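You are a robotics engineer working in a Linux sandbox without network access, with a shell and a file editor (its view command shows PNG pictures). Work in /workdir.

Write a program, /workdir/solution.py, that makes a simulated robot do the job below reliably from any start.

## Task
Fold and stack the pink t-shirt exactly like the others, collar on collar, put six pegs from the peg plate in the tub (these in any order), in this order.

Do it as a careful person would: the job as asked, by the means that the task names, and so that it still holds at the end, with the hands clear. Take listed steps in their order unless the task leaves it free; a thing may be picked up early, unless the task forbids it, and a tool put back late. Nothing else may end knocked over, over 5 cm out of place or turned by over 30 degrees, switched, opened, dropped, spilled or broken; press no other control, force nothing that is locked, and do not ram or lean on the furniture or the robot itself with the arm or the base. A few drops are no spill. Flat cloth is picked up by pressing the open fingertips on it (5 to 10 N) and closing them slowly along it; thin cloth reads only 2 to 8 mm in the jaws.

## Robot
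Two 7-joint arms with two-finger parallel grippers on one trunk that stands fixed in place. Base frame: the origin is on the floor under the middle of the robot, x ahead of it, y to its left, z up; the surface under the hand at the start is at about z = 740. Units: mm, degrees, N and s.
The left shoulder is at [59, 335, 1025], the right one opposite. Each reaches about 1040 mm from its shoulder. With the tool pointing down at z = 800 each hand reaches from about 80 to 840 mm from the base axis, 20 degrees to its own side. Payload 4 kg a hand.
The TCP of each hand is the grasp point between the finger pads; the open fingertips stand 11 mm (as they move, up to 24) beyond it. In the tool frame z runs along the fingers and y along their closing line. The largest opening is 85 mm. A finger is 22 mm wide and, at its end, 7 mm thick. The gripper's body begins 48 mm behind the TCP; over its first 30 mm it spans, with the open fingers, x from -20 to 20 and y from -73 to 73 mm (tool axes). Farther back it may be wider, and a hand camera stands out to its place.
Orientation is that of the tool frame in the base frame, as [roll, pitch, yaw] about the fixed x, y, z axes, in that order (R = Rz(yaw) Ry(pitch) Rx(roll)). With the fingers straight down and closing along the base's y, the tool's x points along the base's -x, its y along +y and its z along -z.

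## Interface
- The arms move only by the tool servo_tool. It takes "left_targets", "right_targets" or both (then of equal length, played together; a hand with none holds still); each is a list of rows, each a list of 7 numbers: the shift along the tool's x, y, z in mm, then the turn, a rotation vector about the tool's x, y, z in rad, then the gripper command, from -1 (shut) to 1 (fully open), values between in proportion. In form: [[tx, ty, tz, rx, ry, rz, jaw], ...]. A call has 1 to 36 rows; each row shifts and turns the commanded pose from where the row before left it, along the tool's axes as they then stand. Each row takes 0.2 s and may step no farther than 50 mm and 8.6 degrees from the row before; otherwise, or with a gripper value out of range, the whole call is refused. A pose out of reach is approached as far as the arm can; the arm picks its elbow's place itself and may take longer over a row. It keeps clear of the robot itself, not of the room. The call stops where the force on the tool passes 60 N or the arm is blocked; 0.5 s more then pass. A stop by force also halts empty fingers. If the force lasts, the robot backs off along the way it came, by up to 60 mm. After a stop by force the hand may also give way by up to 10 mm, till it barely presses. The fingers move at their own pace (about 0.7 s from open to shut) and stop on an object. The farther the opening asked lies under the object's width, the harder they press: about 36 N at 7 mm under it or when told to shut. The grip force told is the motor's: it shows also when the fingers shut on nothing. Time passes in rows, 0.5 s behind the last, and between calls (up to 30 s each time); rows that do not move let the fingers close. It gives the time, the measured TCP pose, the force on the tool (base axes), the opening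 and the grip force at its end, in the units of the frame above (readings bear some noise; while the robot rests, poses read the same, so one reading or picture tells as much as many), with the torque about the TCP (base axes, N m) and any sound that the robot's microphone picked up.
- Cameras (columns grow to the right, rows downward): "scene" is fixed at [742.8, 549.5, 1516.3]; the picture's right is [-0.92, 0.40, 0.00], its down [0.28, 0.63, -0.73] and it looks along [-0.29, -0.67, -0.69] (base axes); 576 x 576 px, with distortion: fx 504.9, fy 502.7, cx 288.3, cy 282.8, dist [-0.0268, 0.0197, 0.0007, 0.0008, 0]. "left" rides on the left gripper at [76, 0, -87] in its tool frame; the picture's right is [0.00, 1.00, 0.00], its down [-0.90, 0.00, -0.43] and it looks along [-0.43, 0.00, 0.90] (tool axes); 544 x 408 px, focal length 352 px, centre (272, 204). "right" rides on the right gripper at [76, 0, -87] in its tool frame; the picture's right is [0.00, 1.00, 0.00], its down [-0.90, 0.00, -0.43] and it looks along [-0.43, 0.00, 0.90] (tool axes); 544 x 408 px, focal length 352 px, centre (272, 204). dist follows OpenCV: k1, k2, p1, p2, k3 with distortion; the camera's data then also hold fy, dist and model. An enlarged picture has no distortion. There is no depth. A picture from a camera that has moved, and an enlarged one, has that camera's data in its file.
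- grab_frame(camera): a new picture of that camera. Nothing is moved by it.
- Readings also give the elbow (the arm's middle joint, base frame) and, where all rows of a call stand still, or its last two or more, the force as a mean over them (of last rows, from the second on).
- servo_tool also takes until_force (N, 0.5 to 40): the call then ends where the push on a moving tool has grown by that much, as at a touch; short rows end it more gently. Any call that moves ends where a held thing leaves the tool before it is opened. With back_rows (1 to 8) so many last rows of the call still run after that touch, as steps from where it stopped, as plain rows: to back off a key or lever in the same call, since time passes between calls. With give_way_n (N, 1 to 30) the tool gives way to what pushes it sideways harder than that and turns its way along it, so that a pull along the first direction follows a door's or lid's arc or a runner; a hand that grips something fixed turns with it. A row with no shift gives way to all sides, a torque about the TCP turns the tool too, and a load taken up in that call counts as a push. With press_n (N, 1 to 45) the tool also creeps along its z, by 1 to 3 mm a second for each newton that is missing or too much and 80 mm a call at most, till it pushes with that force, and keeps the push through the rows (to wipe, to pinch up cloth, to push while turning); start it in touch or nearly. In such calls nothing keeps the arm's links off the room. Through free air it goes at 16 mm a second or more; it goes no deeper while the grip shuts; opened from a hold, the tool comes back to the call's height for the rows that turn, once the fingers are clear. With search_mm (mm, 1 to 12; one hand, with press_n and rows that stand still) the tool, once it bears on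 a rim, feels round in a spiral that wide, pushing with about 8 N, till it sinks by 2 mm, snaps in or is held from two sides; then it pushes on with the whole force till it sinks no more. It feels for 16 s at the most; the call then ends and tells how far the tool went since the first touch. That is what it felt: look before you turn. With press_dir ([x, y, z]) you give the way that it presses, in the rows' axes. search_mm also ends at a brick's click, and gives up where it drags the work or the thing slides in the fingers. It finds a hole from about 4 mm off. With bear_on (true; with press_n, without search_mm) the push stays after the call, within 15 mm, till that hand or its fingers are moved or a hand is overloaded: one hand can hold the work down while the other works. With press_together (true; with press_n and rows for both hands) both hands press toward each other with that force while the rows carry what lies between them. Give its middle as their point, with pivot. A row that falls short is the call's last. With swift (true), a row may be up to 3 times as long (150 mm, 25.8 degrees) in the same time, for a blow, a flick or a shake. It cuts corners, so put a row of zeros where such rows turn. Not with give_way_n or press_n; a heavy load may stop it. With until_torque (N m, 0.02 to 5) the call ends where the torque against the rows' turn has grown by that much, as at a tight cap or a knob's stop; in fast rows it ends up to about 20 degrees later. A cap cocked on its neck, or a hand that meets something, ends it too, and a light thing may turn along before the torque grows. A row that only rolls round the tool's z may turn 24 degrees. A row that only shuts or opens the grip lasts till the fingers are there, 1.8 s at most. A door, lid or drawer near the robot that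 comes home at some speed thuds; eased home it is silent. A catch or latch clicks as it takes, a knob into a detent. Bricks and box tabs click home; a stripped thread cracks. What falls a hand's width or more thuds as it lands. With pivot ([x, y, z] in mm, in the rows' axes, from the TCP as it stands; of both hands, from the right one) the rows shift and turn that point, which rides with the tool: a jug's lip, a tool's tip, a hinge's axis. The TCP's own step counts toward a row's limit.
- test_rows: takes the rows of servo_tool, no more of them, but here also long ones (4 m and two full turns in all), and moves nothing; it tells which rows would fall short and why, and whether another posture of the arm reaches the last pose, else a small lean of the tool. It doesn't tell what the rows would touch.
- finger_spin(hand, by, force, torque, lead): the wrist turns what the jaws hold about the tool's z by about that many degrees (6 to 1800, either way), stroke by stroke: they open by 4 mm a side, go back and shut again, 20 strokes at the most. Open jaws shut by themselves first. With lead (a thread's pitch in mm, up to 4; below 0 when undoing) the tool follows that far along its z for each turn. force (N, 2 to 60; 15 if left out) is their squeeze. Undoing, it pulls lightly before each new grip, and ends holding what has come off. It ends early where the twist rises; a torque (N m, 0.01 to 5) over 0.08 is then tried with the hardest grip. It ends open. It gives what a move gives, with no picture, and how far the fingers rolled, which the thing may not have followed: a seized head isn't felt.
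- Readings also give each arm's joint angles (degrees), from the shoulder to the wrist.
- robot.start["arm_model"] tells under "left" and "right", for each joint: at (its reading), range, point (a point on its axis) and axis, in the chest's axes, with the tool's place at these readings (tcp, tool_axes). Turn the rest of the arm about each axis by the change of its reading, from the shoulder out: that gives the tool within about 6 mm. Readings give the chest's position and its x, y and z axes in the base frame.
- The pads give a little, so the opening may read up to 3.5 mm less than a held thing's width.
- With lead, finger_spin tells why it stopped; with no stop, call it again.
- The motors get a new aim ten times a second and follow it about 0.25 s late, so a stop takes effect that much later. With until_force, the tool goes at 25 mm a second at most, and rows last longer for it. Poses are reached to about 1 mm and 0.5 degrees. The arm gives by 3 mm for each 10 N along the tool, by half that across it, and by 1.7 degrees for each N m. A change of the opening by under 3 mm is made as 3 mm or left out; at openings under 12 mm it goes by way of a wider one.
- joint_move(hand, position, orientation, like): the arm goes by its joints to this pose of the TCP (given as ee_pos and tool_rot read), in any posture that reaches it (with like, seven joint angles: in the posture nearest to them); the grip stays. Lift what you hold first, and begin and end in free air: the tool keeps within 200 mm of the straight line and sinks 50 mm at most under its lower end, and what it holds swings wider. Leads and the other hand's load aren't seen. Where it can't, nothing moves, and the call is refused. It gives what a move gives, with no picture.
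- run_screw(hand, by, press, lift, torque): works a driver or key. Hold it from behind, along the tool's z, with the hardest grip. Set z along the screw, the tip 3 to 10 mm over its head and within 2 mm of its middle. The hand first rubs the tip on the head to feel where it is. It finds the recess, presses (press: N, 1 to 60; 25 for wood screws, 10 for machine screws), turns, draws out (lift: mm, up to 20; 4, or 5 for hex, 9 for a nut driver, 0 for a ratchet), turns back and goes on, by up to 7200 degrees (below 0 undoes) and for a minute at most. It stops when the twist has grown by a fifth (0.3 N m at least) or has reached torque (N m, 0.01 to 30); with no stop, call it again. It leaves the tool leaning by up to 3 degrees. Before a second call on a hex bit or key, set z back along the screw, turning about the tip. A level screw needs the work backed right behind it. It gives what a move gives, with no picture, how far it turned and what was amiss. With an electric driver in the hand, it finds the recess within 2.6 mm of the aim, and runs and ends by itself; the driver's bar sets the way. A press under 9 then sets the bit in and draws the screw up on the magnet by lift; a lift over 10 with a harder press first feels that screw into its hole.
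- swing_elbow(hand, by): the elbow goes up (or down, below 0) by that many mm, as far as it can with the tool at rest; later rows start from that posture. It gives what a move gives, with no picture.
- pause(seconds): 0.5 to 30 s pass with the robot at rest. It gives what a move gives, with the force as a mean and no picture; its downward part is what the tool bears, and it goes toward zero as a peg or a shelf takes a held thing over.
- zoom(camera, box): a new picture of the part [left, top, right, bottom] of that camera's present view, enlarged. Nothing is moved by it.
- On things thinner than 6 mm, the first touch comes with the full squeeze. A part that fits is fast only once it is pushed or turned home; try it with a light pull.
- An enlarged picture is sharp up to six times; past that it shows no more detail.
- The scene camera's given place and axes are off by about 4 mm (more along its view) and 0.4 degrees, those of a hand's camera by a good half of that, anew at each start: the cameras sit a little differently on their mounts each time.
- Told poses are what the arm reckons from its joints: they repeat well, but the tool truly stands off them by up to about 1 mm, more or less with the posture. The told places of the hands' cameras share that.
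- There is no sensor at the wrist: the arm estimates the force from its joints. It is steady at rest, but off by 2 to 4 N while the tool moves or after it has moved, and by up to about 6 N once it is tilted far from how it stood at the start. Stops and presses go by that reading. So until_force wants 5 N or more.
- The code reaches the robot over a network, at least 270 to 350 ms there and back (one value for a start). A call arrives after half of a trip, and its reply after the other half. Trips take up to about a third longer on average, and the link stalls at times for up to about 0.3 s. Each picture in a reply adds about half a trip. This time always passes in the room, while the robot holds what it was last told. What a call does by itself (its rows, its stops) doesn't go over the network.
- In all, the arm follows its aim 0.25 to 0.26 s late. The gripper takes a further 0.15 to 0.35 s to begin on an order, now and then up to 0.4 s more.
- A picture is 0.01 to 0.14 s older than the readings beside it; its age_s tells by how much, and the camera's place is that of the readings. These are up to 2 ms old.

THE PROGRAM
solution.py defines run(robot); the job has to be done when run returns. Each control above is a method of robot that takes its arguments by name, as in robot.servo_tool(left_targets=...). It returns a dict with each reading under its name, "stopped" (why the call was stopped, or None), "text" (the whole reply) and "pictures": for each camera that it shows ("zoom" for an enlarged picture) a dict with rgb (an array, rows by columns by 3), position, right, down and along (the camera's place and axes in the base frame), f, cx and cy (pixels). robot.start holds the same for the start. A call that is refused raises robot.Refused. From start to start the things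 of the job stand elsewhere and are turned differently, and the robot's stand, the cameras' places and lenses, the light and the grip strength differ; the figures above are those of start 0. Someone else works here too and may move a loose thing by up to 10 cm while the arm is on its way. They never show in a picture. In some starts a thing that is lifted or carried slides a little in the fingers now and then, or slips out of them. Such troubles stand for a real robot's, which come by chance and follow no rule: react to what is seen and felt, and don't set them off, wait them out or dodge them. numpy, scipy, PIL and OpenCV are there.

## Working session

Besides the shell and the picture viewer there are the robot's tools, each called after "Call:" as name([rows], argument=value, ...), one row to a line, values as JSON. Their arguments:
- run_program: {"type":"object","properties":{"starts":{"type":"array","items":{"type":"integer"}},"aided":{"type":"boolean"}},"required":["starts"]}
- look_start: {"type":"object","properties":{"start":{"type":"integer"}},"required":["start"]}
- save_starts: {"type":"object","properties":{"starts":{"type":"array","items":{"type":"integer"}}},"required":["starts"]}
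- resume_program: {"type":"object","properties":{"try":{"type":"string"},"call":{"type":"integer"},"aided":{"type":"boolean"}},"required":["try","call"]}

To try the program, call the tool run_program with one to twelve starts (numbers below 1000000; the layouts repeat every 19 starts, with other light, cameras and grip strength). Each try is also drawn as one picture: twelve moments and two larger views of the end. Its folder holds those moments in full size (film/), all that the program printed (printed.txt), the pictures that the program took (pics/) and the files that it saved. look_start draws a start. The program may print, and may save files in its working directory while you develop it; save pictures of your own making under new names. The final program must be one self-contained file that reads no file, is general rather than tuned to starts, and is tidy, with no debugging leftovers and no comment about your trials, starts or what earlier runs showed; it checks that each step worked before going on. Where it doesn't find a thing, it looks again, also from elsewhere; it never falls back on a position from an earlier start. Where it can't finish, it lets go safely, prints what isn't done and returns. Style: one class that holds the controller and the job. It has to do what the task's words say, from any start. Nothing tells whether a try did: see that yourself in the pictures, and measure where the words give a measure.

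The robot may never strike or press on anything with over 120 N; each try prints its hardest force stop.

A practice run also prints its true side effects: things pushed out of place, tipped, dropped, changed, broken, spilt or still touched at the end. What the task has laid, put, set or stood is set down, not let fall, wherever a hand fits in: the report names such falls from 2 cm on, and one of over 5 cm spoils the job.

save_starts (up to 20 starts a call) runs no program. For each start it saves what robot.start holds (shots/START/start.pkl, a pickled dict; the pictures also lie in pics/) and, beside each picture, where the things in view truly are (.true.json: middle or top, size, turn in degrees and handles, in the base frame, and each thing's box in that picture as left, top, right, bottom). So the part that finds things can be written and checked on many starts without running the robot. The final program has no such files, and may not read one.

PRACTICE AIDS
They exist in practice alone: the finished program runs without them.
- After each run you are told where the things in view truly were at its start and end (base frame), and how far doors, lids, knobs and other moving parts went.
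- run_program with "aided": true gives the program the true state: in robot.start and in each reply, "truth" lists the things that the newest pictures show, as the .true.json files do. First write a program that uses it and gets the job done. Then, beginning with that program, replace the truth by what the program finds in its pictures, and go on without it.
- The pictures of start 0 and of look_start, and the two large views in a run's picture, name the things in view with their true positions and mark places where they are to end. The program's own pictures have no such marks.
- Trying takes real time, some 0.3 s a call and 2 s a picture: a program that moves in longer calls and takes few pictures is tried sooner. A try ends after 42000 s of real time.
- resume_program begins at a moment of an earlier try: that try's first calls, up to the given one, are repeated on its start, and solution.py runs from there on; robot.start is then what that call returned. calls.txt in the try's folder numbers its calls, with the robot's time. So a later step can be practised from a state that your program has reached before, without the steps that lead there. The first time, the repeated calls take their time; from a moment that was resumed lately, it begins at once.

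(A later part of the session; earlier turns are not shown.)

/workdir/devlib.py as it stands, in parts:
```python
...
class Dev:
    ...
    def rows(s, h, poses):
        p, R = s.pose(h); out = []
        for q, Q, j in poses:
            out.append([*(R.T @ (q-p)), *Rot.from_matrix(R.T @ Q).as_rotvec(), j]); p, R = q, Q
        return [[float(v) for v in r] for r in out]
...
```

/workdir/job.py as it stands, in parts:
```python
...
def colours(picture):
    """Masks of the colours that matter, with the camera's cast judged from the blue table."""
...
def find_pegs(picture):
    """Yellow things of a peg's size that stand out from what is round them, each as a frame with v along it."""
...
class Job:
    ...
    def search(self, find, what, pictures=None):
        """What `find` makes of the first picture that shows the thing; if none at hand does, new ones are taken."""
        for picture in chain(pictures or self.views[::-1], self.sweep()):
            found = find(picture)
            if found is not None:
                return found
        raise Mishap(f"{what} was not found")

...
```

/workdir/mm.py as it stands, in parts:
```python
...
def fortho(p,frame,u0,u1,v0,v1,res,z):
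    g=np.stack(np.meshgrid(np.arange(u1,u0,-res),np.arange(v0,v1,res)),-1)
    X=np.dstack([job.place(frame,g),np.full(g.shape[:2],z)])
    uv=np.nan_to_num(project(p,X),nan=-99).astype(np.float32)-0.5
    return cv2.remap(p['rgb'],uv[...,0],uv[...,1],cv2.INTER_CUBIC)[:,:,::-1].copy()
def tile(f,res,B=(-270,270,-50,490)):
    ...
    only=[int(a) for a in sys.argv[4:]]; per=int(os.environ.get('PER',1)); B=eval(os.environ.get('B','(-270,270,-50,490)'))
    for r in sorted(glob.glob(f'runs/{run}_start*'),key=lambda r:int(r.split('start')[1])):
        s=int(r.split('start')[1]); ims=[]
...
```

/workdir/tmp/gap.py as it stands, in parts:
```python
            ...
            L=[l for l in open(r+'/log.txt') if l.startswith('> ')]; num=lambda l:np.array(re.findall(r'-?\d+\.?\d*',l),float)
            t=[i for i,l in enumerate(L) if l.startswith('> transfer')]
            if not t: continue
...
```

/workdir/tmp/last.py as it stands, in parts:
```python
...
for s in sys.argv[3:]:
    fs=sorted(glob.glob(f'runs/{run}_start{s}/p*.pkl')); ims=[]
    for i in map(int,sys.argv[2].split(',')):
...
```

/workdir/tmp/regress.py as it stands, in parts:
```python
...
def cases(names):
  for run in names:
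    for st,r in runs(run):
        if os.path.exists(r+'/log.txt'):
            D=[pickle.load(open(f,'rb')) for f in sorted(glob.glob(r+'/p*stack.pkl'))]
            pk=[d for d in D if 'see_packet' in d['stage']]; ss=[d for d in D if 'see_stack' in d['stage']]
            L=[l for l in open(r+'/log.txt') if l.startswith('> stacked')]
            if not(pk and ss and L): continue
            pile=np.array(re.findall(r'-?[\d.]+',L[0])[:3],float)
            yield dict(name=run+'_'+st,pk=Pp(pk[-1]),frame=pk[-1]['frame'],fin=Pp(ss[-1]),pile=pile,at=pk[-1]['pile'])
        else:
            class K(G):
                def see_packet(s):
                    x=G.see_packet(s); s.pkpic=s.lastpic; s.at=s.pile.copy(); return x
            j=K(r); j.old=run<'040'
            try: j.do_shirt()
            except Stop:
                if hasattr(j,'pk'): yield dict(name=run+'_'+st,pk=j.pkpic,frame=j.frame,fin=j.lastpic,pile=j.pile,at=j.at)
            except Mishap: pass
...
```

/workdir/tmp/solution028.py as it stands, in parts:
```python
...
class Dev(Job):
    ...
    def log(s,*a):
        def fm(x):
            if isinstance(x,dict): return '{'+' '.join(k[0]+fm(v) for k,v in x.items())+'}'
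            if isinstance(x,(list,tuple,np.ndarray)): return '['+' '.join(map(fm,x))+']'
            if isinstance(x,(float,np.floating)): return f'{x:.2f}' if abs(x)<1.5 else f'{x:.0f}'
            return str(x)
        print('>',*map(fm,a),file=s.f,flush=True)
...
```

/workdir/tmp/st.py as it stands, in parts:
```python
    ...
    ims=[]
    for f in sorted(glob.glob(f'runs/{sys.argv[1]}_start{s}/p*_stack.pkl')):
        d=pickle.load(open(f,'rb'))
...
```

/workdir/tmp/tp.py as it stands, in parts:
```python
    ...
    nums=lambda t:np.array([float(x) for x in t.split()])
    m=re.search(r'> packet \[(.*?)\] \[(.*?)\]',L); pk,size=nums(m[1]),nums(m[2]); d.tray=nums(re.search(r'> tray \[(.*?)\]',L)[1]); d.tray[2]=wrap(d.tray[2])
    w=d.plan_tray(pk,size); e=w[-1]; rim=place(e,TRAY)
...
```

```bash
cd /workdir && grep -n -A40 "PIC p63_do_pegs" runs/049_start1047/log.txt | cut -c1-170 | head -60; python3 - <<'E'
import pickle,cv2,numpy as np,job as J
ims=[]
for n in (63,64,65,71,73,74):
    d=pickle.load(open(f'runs/049_start1047/p{n}_do_pegs.pkl','rb')); p=d['pic']
    im=p['rgb'][...,::-1].copy(); m=J.colours(p)['yellow']
    cs=cv2.findContours(m.astype(np.uint8),cv2.RETR_EXTERNAL,cv2.CHAIN_APPROX_NONE)[0]; cv2.drawContours(im,cs,-1,(0,0,255),1)
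    print(n,[x.round() for x in J.find_pegs(p)])
    ims.append(im)
cv2.imwrite('tmp/v.png',np.vstack([np.hstack(ims[:3]),np.hstack(ims[3:])]))
E
```

```text
664:480 PIC p63_do_pegs 
665-481 7198 t1386.7 se do_pegs.see_pegs.alone |l 526 12 1223 F 1 2 1 o85.0 J 36 -15 25 -45 |r 433 -487 1154 F 2 2 0 o85.0 J -58 -27 -11 33 
666-482 7200 t1388.6 se do_pegs.see_pegs.alone |l 325 41 1159 F 1 1 1 o85.0 J 42 -21 20 -64 |r 433 -460 1154 F 1 1 -1 o85.0 J -56 -28 -11 29 
667-483 PIC p64_do_pegs 
668-> pegs 4 left
669-484 7202 t1391.5 se do_pegs.take_peg     |l 336 -23 896 F 1 -1 1 o31.6 J 37 -22 13 -42 
670-485 PIC p65_do_pegs 
671-> peg [337 -25 -22] 4
672-486 7203 t1393.3 se do_pegs.take_peg     |l 331 -20 801 F 0 0 1 o31.6 J 40 -18 18 -46 
673-487 7205 t1395.2 se do_pegs.take_peg     |l 330 -20 774 F 0 0 2 o31.6 J 41 -17 19 -47 
674-488 7206 t1396.6 se do_pegs.take_peg     |l 330 -20 775 F 0 0 2 o15.6 J 41 -17 19 -47 
675-489 7208 t1398.5 se do_pegs.take_peg     |l 332 -21 900 F 0 0 0 o14.8 J 38 -21 12 -42 
676-490 7211 t1400.6 se do_pegs.put_peg      |l 594 18 919 F 0 1 0 o14.8 J 19 -29 23 23 
677-491 PIC p66_do_pegs 
678-> tub [594 13] layer 0
679-492 7213 t1402.8 se do_pegs.put_peg      |l 580 15 810 F -1 0 0 o14.8 J 19 -27 25 19 
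680-493 7215 t1404.7 se do_pegs.put_peg      |l 579 15 781 F 0 0 1 o14.8 J 19 -26 26 19 
681-494 7218 t1407.7 se do_pegs.put_peg      |l 581 13 912 F 0 0 1 o21.8 J 19 -29 23 22 
682-495 7219 t1410.3 se do_pegs.take_peg     |l 343 16 896 F -1 0 2 o30.8 J 33 -21 12 -42 
683-496 PIC p67_do_pegs 
684-> peg [344 13 -18] 4
685-497 7221 t1412.0 se do_pegs.take_peg     |l 338 18 802 F 0 0 1 o30.8 J 36 -17 16 -46 
686-498 7222 t1413.9 se do_pegs.take_peg     |l 338 18 774 F 0 1 2 o30.8 J 37 -16 18 -47 
687-499 7223 t1415.3 se do_pegs.take_peg     |l 338 18 775 F 0 1 2 o19.1 J 37 -16 18 -47 
688-500 7225 t1417.1 se do_pegs.take_peg     |l 339 17 900 F 1 0 1 o19.1 J 33 -21 11 -41 
689-501 7227 t1419.4 se do_pegs.put_peg      |l 590 18 918 F -2 0 0 o19.1 J 19 -30 23 23 
690-502 PIC p68_do_pegs 
691-> tub [584 9] layer 0
692-503 7229 t1421.6 se do_pegs.put_peg      |l 588 19 809 F 1 -1 2 o19.1 J 19 -27 25 20 
693-504 7231 t1423.6 se do_pegs.put_peg      |l 588 19 791 F 1 -1 2 o19.1 J 19 -26 25 20 stopped in row 3 (left hand): the force on the tool changed by as much as was ask
694-505 7234 t1427.0 se do_pegs.put_peg      |l 587 19 920 F 0 0 2 o26.1 J 19 -28 22 23 
695-506 7235 t1429.2 se do_pegs.take_peg     |l 368 46 892 F 0 0 1 o31.2 J 27 -22 13 -32 
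696-507 PIC p69_do_pegs 
697-> peg [365 45 -24] 4
698-508 7237 t1431.7 se do_pegs.take_peg     |l 364 46 797 F 1 1 1 o31.2 J 31 -17 18 -36 
699-509 7239 t1433.6 se do_pegs.take_peg     |l 365 46 772 F 1 0 1 o31.2 J 32 -15 19 -37 
700-510 7241 t1435.7 se do_pegs.take_peg     |l 365 46 772 F 1 0 1 o17.6 J 32 -15 19 -37 
701-511 7244 t1438.1 se do_pegs.take_peg     |l 365 46 895 F 0 0 1 o17.6 J 28 -21 12 -31 
702-512 7246 t1440.1 se do_pegs.put_peg      |l 583 10 918 F 0 1 0 o17.6 J 26 -12 9 -40 
703-513 PIC p70_do_pegs 
704-> tub [588 8] layer 1
63 [array([340., -26., -21.]), array([347.,  12., -18.]), array([367.,  44., -24.]), array([374.,  83., -22.])]
64 [array([341., -27., -21.]), array([348.,  11., -18.]), array([368.,  45., -24.]), array([375.,  83., -22.])]
65 [array([371.,  83., -23.]), array([365.,  46., -25.]), array([306., -92.,  -8.]), array([316., -58., -24.]), array([343.,  13., -18.]), array([337., -25., -22.])]
71 [array([372.,  84., -22.])]
73 []
74 []
```

View /workdir/tmp/v.png

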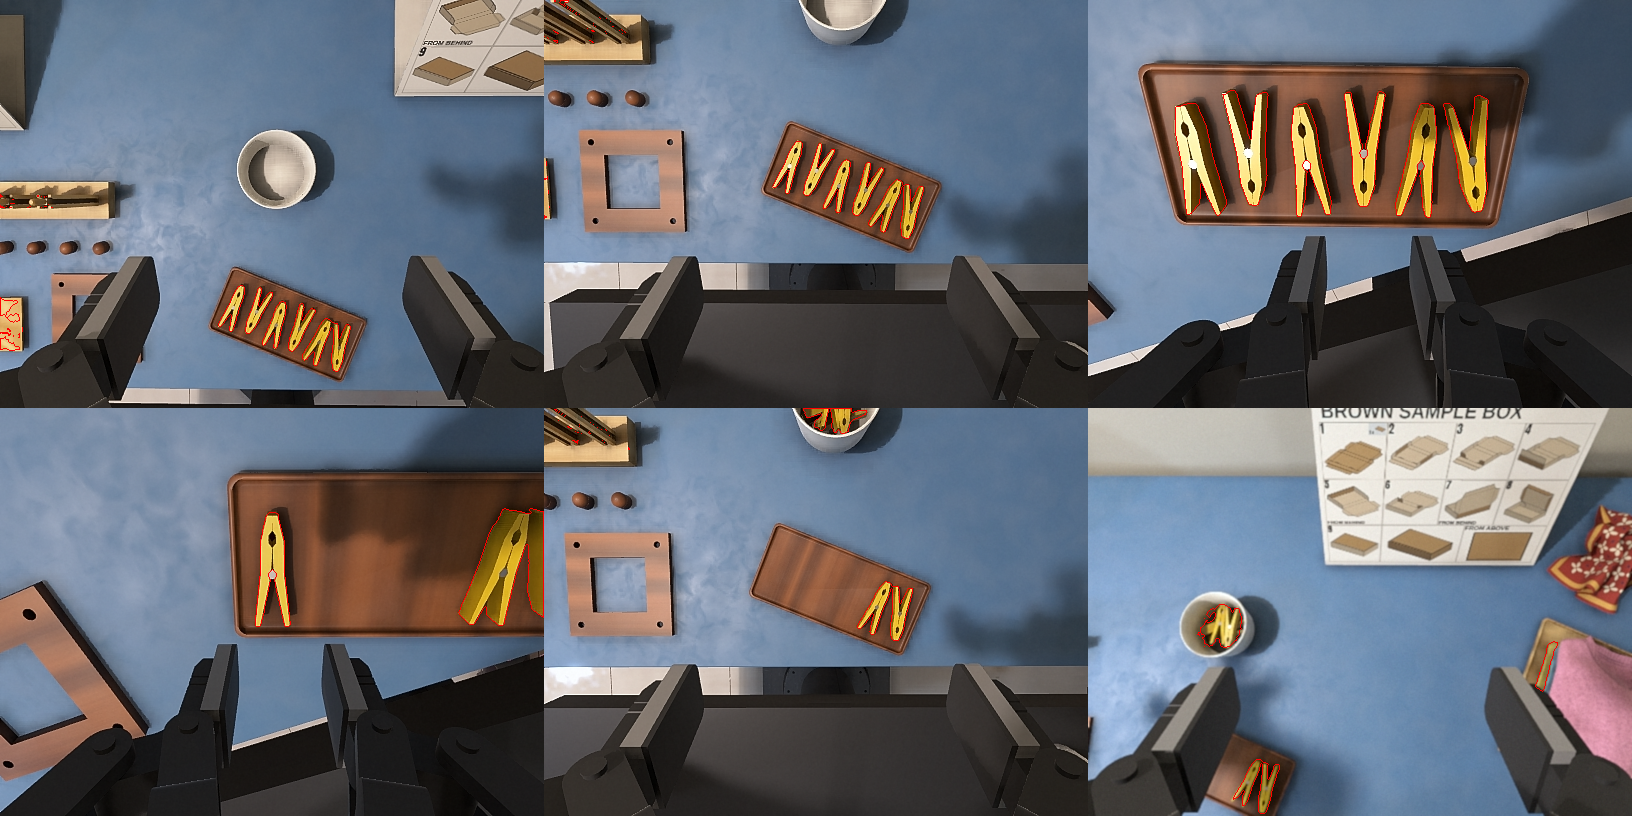

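```bash
cd /workdir && cat mm.py | head -40; cat > tmp/st49.py <<'E'
# st49.py RUN [starts]: for every transfer of a dev run: packet before, stack after
import sys,glob,os,pickle,re; sys.path.insert(0,'/workdir')
from mm import *
import job as J
run=sys.argv[1]; cols=[]; N=int(os.environ.get('N',230))
for r in sorted(glob.glob(f'runs/{run}_start*'),key=lambda r:int(r.split('start')[1])):
    s=r.split('start')[1]
    if sys.argv[2:] and s not in sys.argv[2:]: continue
    L=open(r+'/log.txt').read().split('\n'); last=None
    for i,l in enumerate(L):
        m=re.search(r'PIC (\S+)',l)
        if m: last=m[1]
        if l.startswith('> packet'): pk=np.array(re.findall(r'-?[\d.]+',l)[:3],float); pkpic=last
        if l.startswith('> transfer'): stray=l.split('stray')[1]; fresh=True
        if l.startswith('> stacked') and fresh:
            fresh=False; pile=np.array(re.findall(r'-?[\d.]+',l)[:3],float)
            a=pickle.load(open(f'{r}/{pkpic}.pkl','rb'))['pic']; b=pickle.load(open(f'{r}/{last}.pkl','rb'))['pic']
            A=fortho(a,pk,-150,150,-150,150,.5,750); B=fortho(b,pile+[0,0,180],-150,150,-150,150,.5,804); cv2.rectangle(B,(111,71),(489,529),(0,255,0),1)
            A,B=(cv2.resize(x,(N,N),interpolation=cv2.INTER_AREA) for x in(A,B))
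            cv2.putText(A,s+' stray'+stray,(2,14),0,.5,(0,255,255),1); cv2.putText(B,L[i+1][2:],(2,14),0,.5,(0,255,255),1)
            cols.append(np.vstack([A,B]))
P=int(os.environ.get('PER',8))
while len(cols)%P and len(cols)>P: cols.append(cols[0]*0)
cv2.imwrite('tmp/v.png',np.vstack([np.hstack(cols[i:i+P]) for i in range(0,len(cols),P)]))
E
N=240 python3 tmp/st49.py 049
```

```text
# mm.py RUN patterns res [starts]  -> tmp/v.png ; ortho in plan frame (pile frame for pictures aimed at the pile); scene zooms raw
import sys,glob,os,re,fnmatch
from vis import *
import job
def fortho(p,frame,u0,u1,v0,v1,res,z):
    g=np.stack(np.meshgrid(np.arange(u1,u0,-res),np.arange(v0,v1,res)),-1)
    X=np.dstack([job.place(frame,g),np.full(g.shape[:2],z)])
    uv=np.nan_to_num(project(p,X),nan=-99).astype(np.float32)-0.5
    return cv2.remap(p['rgb'],uv[...,0],uv[...,1],cv2.INTER_CUBIC)[:,:,::-1].copy()
def tile(f,res,B=(-270,270,-50,490)):
    d=pickle.load(open(f,'rb')); p=d['pic']; H=int(np.ceil((B[3]-B[2])/res))
    if p['rgb'].shape[:2]!=(408,544) or p['f']>420:
        return cv2.resize(p['rgb'][:,:,::-1],(H,H),interpolation=cv2.INTER_AREA)
    c=np.array(p['position'])+np.array(p['along'])*(760-p['position'][2])/p['along'][2]
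    if d['pile'] is not None and np.hypot(*(c[:2]-d['pile'][:2]))<170:
        fr=d['pile']+[0,0,180]; r=340/H; im=fortho(p,fr,-170,170,-170,170-1e-6,r,797)
        cv2.rectangle(im,(int((170-94.5)/r),int((170-114.5)/r)),(int((170+94.5)/r),int((170+114.5)/r)),(0,255,0),1); return im
    return fortho(p,d['plan'],*B,res,746)
if __name__=='__main__':
    run,pat,res=sys.argv[1],sys.argv[2].split(','),float(sys.argv[3]); rows=[]
    only=[int(a) for a in sys.argv[4:]]; per=int(os.environ.get('PER',1)); B=eval(os.environ.get('B','(-270,270,-50,490)'))
    for r in sorted(glob.glob(f'runs/{run}_start*'),key=lambda r:int(r.split('start')[1])):
        s=int(r.split('start')[1]); ims=[]
        if only and s not in only: continue
        for q in pat:
            q,_,ix=q.partition(':'); fs=sorted(glob.glob(f'{r}/p*{q}*.pkl'))
            if ix: fs=fs[int(ix):][:1] if abs(int(ix))<=len(fs) else []
            for f in fs:
                im=tile(f,res,B); cv2.putText(im,f'{s} '+os.path.basename(f)[1:-4][:12],(2,12),0,.4,(0,255,255),1); ims.append(im)
        if ims: H=min(i.shape[0] for i in ims); rows.append(np.hstack([i[:H] for i in ims]))
    W=max(r.shape[1] for r in rows); H=max(r.shape[0] for r in rows); rows=[np.pad(r,((0,H-r.shape[0]),(0,W-r.shape[1]),(0,0))) for r in rows]
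    while len(rows)%per: rows.append(0*rows[0])
    cv2.imwrite('tmp/v.png',np.vstack([np.hstack(rows[i:i+per]) for i in range(0,len(rows),per)]))
```

View /workdir/tmp/v.png

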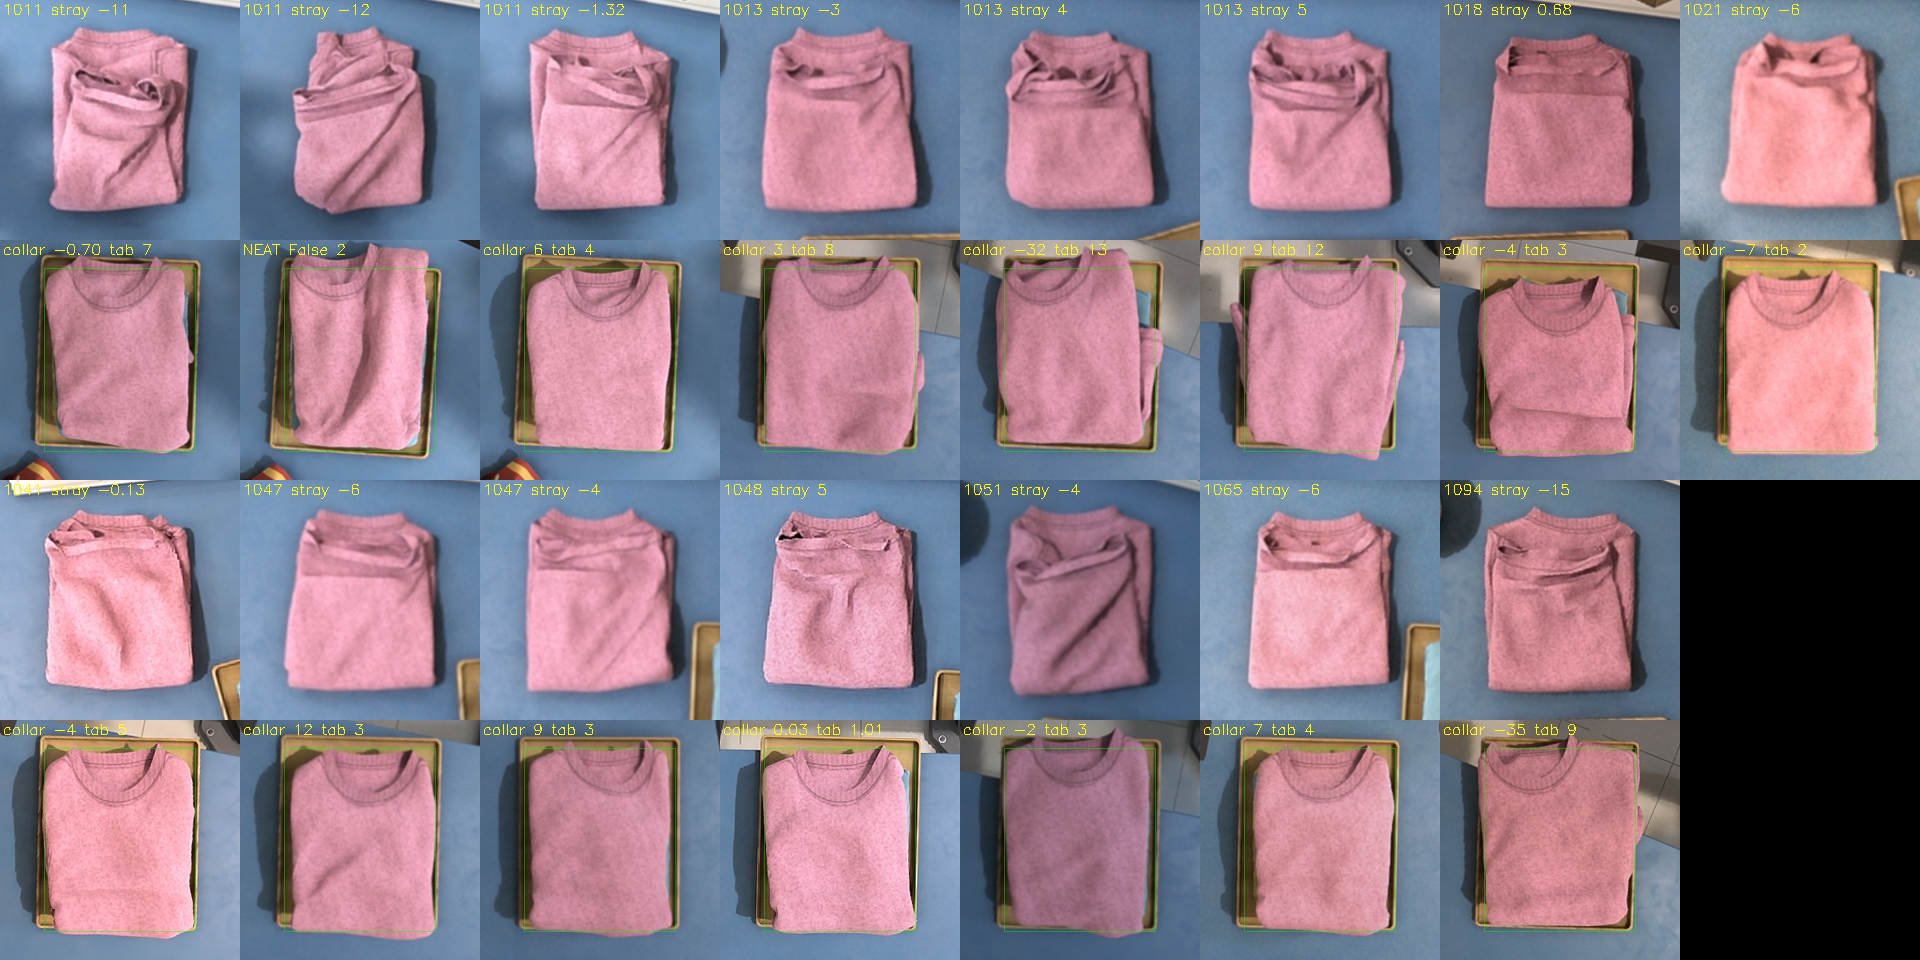

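```bash
cd /workdir && for s in 1041 1018 1051 1011 1047 1013 1094 1048 1065 1021; do echo "== $s"; grep -E "^> (half|packet|edges)" runs/049_start$s/log.txt | uniq | cut -c1-110 | awk '/packet/{if(p==1)next;p=1;print;next}{p=0;printf "%s ",substr($0,3)}' ; done
```

```text
== 1041
edges [153 183 129 89 77] edges [85 87 89 86 75] edges [159 238 205 121 94] edges [89 90 89 90 87] half left 55 417 80 0 half right -51 417 80 0 > packet [678 -199 174] [186 224] in frame [-92 -2] [99 225]
== 1018
edges [185 173 142 124 88] edges [101 92 106 103 83] edges [161 221 203 114 80] edges [96 93 89 79 78] half left 64 397 100 0 half right -44 416 81 0 > packet [603 -501 197] [215 230] in frame [-96 3] [122 233]
edges [169 194 158 112 89] edges [79 82 85 80 80] edges [162 221 186 114 100] edges [88 89 88 94 95] half left 58 421 78 0 half right -58 416 81 0 > packet [626 -544 187] [189 218] in frame [-93 3] [100 221]
== 1051
edges [141 158 151 111 82] edges [83 82 77 74 71] edges [165 239 201 129 99] edges [98 94 89 86 74] half left 50 410 87 0 half right -56 415 82 0 > packet [699 -428 195] [181 233] in frame [-99 0.39] [81 235]
== 1011
edges [159 185 141 98 84] edges [83 83 85 78 79] edges [187 212 161 131 103] edges [81 79 76 70 58] half left 58 413 84 0 half right -45 390 107 0 > packet [507 -53 187] [170 228] in frame [-82 2] [89 230]
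edges [159 196 138 103 81] edges [33 36 49 63 68] edges [186 238 198 127 101] edges [97 92 89 90 86] half left 31 387 110 0 half right -72 415 82 0 > packet [504 -77 191] [165 231] in frame [-113 5] [52 236]
edges [183 200 150 116 87] edges [87 85 78 73 68] edges [163 231 194 129 96] edges [88 84 81 79 73] half left 55 413 84 0 half right -47 398 99 0 > packet [511 -62 190] [175 224] in frame [-87 6] [91 233]
== 1047
edges [163 219 185 97 81] edges [81 83 83 81 78] edges [193 245 198 154 146] edges [186 246 199 148 141] edges [186 246 199 149 138] edges [157 189 135 93 75] edges [77 81 83 77 75] edges [179 237 198 126 101] edges [96 98 96 94 91] half left 47 413 84 0 half right -57 417 80 0 > packet [558 -319 186] [189 225] in frame [-111 9] [79 236]
edges [156 178 138 93 77] edges [82 81 80 77 76] edges [170 231 184 119 102] edges [102 99 98 100 96] half left 49 416 81 0 half right -60 412 85 0 > packet [551 -302 181] [184 227] in frame [-102 7] [83 236]
== 1013
edges [173 240 192 114 87] edges [91 93 92 90 85] edges [153 218 175 111 90] edges [86 86 88 90 86] half left 62 415 82 0 half right -48 414 83 0 > packet [689 -445 190] [195 229] in frame [-101 0.96] [96 234]
edges [177 204 169 127 93] edges [94 88 81 83 81] edges [142 218 182 111 89] edges [78 82 84 85 83] half left 63 391 106 0 half right -43 422 78 0 > packet [696 -453 183] [187 222] in frame [-84 5] [102 228]
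edges [183 218 183 115 84] edges [81 76 71 71 75] edges [169 239 194 122 99] edges [93 94 92 92 84] half left 49 403 94 0 half right -57 411 86 0 > packet [698 -479 180] [179 225] in frame [-98 -3] [84 226]
== 1094
edges [175 164 142 104 82] edges [103 102 97 87 78] edges [162 239 204 113 83] edges [82 83 84 84 77] half left 68 411 86 0 half right -39 418 79 0 > packet [581 -510 198] [189 230] in frame [-87 9] [105 239]
== 1048
edges [156 222 193 92 77] edges [78 83 84 82 74] edges [162 229 189 107 93] edges [92 91 93 93 91] half left 48 415 82 0 half right -51 414 83 0 > packet [610 -308 183] [189 220] in frame [-105 9] [85 230]
== 1065
edges [144 183 123 85 77] edges [78 83 88 85 77] edges [177 239 198 125 105] edges [90 89 86 82 76] half left 49 419 78 0 half right -48 418 79 0 > packet [554 -318 182] [177 220] in frame [-90 8] [88 227]
== 1021
edges [157 221 182 98 81] edges [96 100 100 96 80] edges [153 205 182 103 83] edges [80 82 84 86 83] half left 64 420 78 0 half right -37 413 84 0 > packet [609 -263 179] [196 216] in frame [-87 7] [110 224]
```

```bash
cd /workdir && cat > tmp/fseq.py <<'E'
# fseq.py RUN start:round ... : flat shirt and every picture of the fold (dev runs)
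import sys,glob,os,pickle,re; sys.path.insert(0,'/workdir')
from mm import *
run=sys.argv[1]; rows=[]; res=float(os.environ.get('RES',2.2))
for a in sys.argv[2:]:
    s,k=(a+':0').split(':')[:2]; r=f'runs/{run}_start{s}'
    fs=sorted(glob.glob(r+'/p*.pkl'),key=lambda f:int(re.search(r'/p(\d+)_',f)[1])); groups=[]
    for i,f in enumerate(fs):
        if f.endswith('_fold.pkl'):
            if not fs[i-1].endswith('_fold.pkl'): groups.append([fs[i-1]])
            groups[-1].append(f)
            if i+2<len(fs) and fs[i+1].endswith('_stack.pkl'): groups[-1].append(fs[i+2])
    ims=[]
    for f in groups[int(k)][:8]:
        im=tile(f,res,(-260,260,-50,480)); cv2.putText(im,f'{s} '+os.path.basename(f)[1:-4][:12],(2,12),0,.4,(0,255,255),1); ims.append(im)
    H=min(i.shape[0] for i in ims); rows.append(np.hstack([i[:H] for i in ims]))
W=max(r.shape[1] for r in rows); cv2.imwrite('tmp/v.png',np.vstack([np.pad(r,((0,0),(0,W-r.shape[1]),(0,0))) for r in rows]))
E
python3 tmp/fseq.py 049 1018:0 1047:0 1094:0 1011:1 1051:0
```

```text
(no output)
```

View /workdir/tmp/v.png

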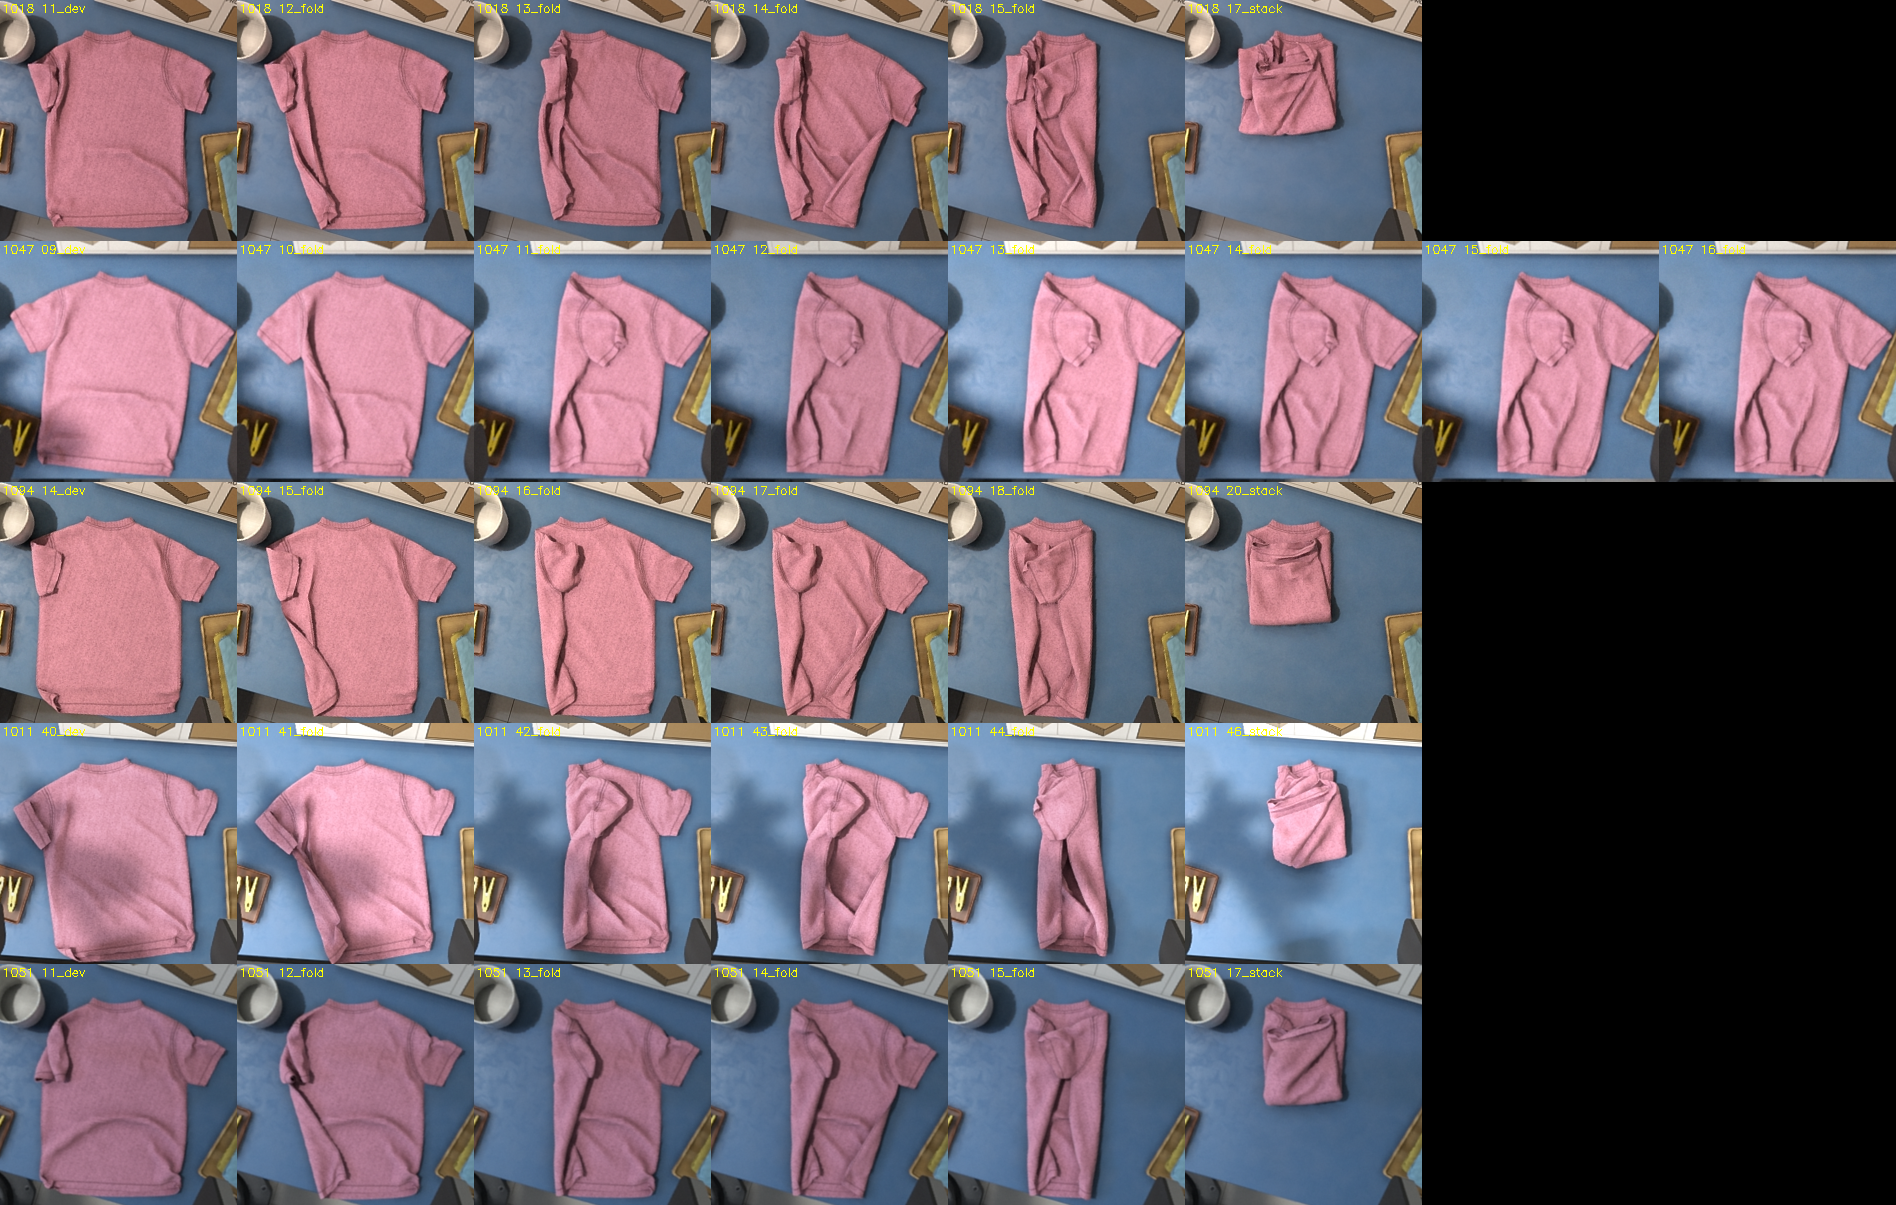

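```bash
cd /workdir && sed -n '/PIC p11_fold/,/PIC p14_fold/p' runs/049_start1047/log.txt | cut -c1-210; echo; sed -n '/PIC p15_fold/,/PIC p16_fold/p' runs/049_start1094/log.txt | cut -c1-200; echo;  sed -n '/PIC p12_fold/,/PIC p13_fold/p' runs/049_start1018/log.txt | cut -c1-200; echo; sed -n '/PIC p41_fold/,/PIC p42_fold/p' runs/049_start1011/log.txt | cut -c1-200
```

```text
 65 PIC p11_fold 
> track [-0.08 0.01 -0.02]
> edges [81 83 83 81 78]
> touch {r[-51 -10 12]} 13
 66 1114 t197.0 se fold.fold_hem_.pinch |r 246 -421 849 F 2 -2 0 o40.6 J -27 8 -10 -8 
 67 1117 t200.3 se fold.fold_hem_.pinch |r 246 -421 786 F 2 0 0 o40.6 J -29 5 -14 -3 
 68 1149 t203.7 se fold.fold_hem_.pinch |r 260 -411 768 F -1 -2 17 o3.1 J -27 4 -16 -4 
> hem tip [-138 433] 39 held -108 415
 69 1214 t208.1 se fold.fold_hem_.carry_ove |r 266 -356 776 F 3 2 0 o3.5 J 56 30 21 -31 
 70 1240 t210.1 se fold.fold_hem_.carry_ove.let_go |r 268 -334 841 F 1 2 -1 o28.5 J 60 30 21 -30 
 71 1241 t211.3 se fold.fold_hem_.carry_ove.track.see_shirt.alone |l 432 260 1153 F 0 2 0 o84.6 J -14 -25 2 -12 |r 267 -334 920 F 2 0 -1 o28.5 J 64 32 23 -28 
 72 1243 t214.0 se fold.fold_hem_.carry_ove.track.see_shirt.alone |l 432 260 1153 F 1 2 2 o84.6 J -14 -25 2 -12 |r 424 -316 1307 F 2 1 0 o84.6 J 67 45 17 -16 
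 73 1246 t218.3 jo fold.fold_hem_.carry_ove.track.see_shirt.alone.straighte.swing |r 424 -316 1307 F 2 1 -1 o84.6 J -6 -8 0 -2 
 74 PIC p12_fold 
> track [-0.08 0.01 -0.08]
> edges [193 245 198 154 146]
 75 1248 t220.0 se fold.see_shirt.alone |l 432 260 1153 F 1 1 0 o84.6 J -14 -25 2 -12 |r 424 -316 1307 F 2 1 -1 o84.6 J -6 -8 0 -2 
 76 1249 t221.0 se fold.see_shirt.alone |l 432 260 1153 F 1 1 0 o84.6 J -14 -25 2 -12 |r 424 -316 1307 F 2 1 -1 o84.6 J -6 -8 0 -2 
 77 PIC p13_fold 
> touch {r[-53 -10 13]} 12
 78 1253 t225.9 se fold.fold_hem_.pinch |r 252 -422 849 F 2 -1 -1 o40.6 J -25 11 -12 -8 
 79 1256 t230.0 se fold.fold_hem_.pinch |r 251 -421 786 F 2 1 0 o40.6 J -29 6 -16 -4 
 80 1291 t233.1 se fold.fold_hem_.pinch |r 265 -412 767 F -1 -3 16 o4.7 J -27 4 -18 -5 
> hem tip [-138 429] 37 held -109 410
 81 1353 t237.8 se fold.fold_hem_.carry_ove |r 271 -354 776 F 3 0 1 o2.7 J 56 31 20 -32 
 82 1374 t239.8 se fold.fold_hem_.carry_ove.let_go |r 273 -333 840 F 1 2 1 o28.1 J 61 32 20 -30 
 83 1376 t241.0 se fold.fold_hem_.carry_ove.track.see_shirt.alone |l 432 260 1153 F 0 2 2 o84.6 J -14 -25 2 -12 |r 273 -333 920 F 2 1 0 o28.1 J 64 33 23 -29 
 84 1377 t243.8 se fold.fold_hem_.carry_ove.track.see_shirt.alone |l 432 260 1153 F 0 1 0 o84.6 J -14 -25 2 -12 |r 424 -316 1307 F 2 0 -1 o85.0 J 66 44 18 -16 
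 85 1380 t248.1 jo fold.fold_hem_.carry_ove.track.see_shirt.alone.straighte.swing |r 425 -316 1307 F 1 1 1 o85.0 J -7 -8 0 -1 
 86 PIC p14_fold 

 81 PIC p15_fold 
> track [-2 0.34 0.10]
> edges [175 164 142 104 82]
> touch {r[10 35 6]} 50
 82 1513 t230.8 se fold.fold_slee.pinch |r 583 -380 848 F 0 3 2 o40.0 J -34 -28 -4 30 
 83 1536 t234.8 se fold.fold_slee.pinch |r 582 -379 786 F 0 1 1 o40.0 J -32 -25 -3 32 
 84 1581 t238.3 se fold.fold_slee.pinch |r 588 -398 770 F -1 3 12 o3.6 J -34 -25 0 32 
> sleeve tip [175 70] held 113 71 line 88
 85 1627 t241.7 se fold.fold_slee.carry_ove |r 643 -470 777 F -1 0 1 o3.2 J -35 -32 -1 33 
 86 1647 t243.8 se fold.fold_slee.carry_ove.let_go |r 649 -492 840 F -1 1 0 o28.4 J -37 -33 -3 32 
 87 1649 t245.0 se fold.fold_slee.carry_ove.track.see_shirt.alone |l 431 260 1152 F -1 -1 -1 o84.8 J -19 -29 1 -11 |r 648 -493 921 F -1 0 1 o28.4 J -39 -34 -5 30 
 88 1651 t248.0 se fold.fold_slee.carry_ove.track.see_shirt.alone |l 431 261 1152 F 0 -2 0 o84.8 J -19 -29 1 -11 |r 462 -554 1307 F 0 2 2 o85.2 J -60 -31 -6 29 
 89 PIC p16_fold 

 60 PIC p12_fold 
> track [-0.40 -0.00 -0.03]
> edges [185 173 142 124 88]
> touch {r[11 35 7]} 61
 61 1122 t170.1 se fold.fold_slee.pinch |r 596 -387 848 F 1 1 -1 o39.5 J -37 -31 -20 49 
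 62 1136 t174.3 se fold.fold_slee.pinch |r 596 -386 785 F 0 0 -1 o39.5 J -37 -32 -16 49 
 63 1165 t177.0 se fold.fold_slee.pinch |r 600 -402 768 F -1 2 12 o4.5 J -40 -32 -13 50 
> sleeve tip [186 78] held 113 81 line 88
 64 1233 t180.3 se fold.fold_slee.carry_ove |r 655 -472 777 F -1 1 0 o3.8 J -34 -23 -10 37 
 65 1266 t182.5 se fold.fold_slee.carry_ove.let_go |r 661 -493 840 F -1 2 -1 o28.0 J -36 -24 -11 37 
 66 1270 t183.9 se fold.fold_slee.carry_ove.track.see_shirt.alone |l 432 260 1152 F -2 0 0 o85.0 J 3 -10 4 -14 |r 661 -493 920 F -1 1 -2 o28.0 J -34 -23 -11 32 
 67 1272 t187.5 se fold.fold_slee.carry_ove.track.see_shirt.alone |l 432 260 1152 F -2 -1 0 o85.0 J 3 -10 4 -14 |r 472 -552 1306 F 0 1 -1 o85.0 J -51 -19 -10 30 
 68 PIC p13_fold 

311 PIC p41_fold 
> track [-3 2 0.70]
> edges [159 196 138 103 81]
> touch {r[5 0.00 0.00]} 4
312 5696 t938.9 se fold.fold_slee.pinch |r 470 133 848 F 0 2 -1 o40.3 J 54 13 -11 -37 
313 5700 t942.2 se fold.fold_slee.pinch |r 470 133 785 F -2 0 -2 o40.3 J 54 12 -12 -37 
314 5724 t945.6 se fold.fold_slee.pinch |r 473 116 768 F -2 0 7 o3.6 J 53 12 -12 -35 
> sleeve tip [197 110] held 166 116 line 88
315 5766 t948.8 se fold.fold_slee.carry_ove |r 528 -71 776 F 0 -1 2 o3.6 J -8 -22 -40 32 
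316 5787 t951.6 se fold.fold_slee.carry_ove.let_go |r 532 -92 839 F -1 0 1 o27.5 J -10 -21 -38 28 
317 5795 t952.9 se fold.fold_slee.carry_ove.track.see_shirt.alone |l 433 427 1155 F -2 -2 0 o84.8 J -44 -22 -9 24 |r 531 -92 920 F -1 -1 2 o27.5 J -10 -21 -36 20 
318 5802 t956.3 se fold.fold_slee.carry_ove.track.see_shirt.alone |l 433 427 1155 F -1 0 0 o84.8 J -44 -22 -9 24 |r 377 -73 1306 F -2 0 -1 o85.1 J 32 -26 24 -50 
319 PIC p42_fold 
```

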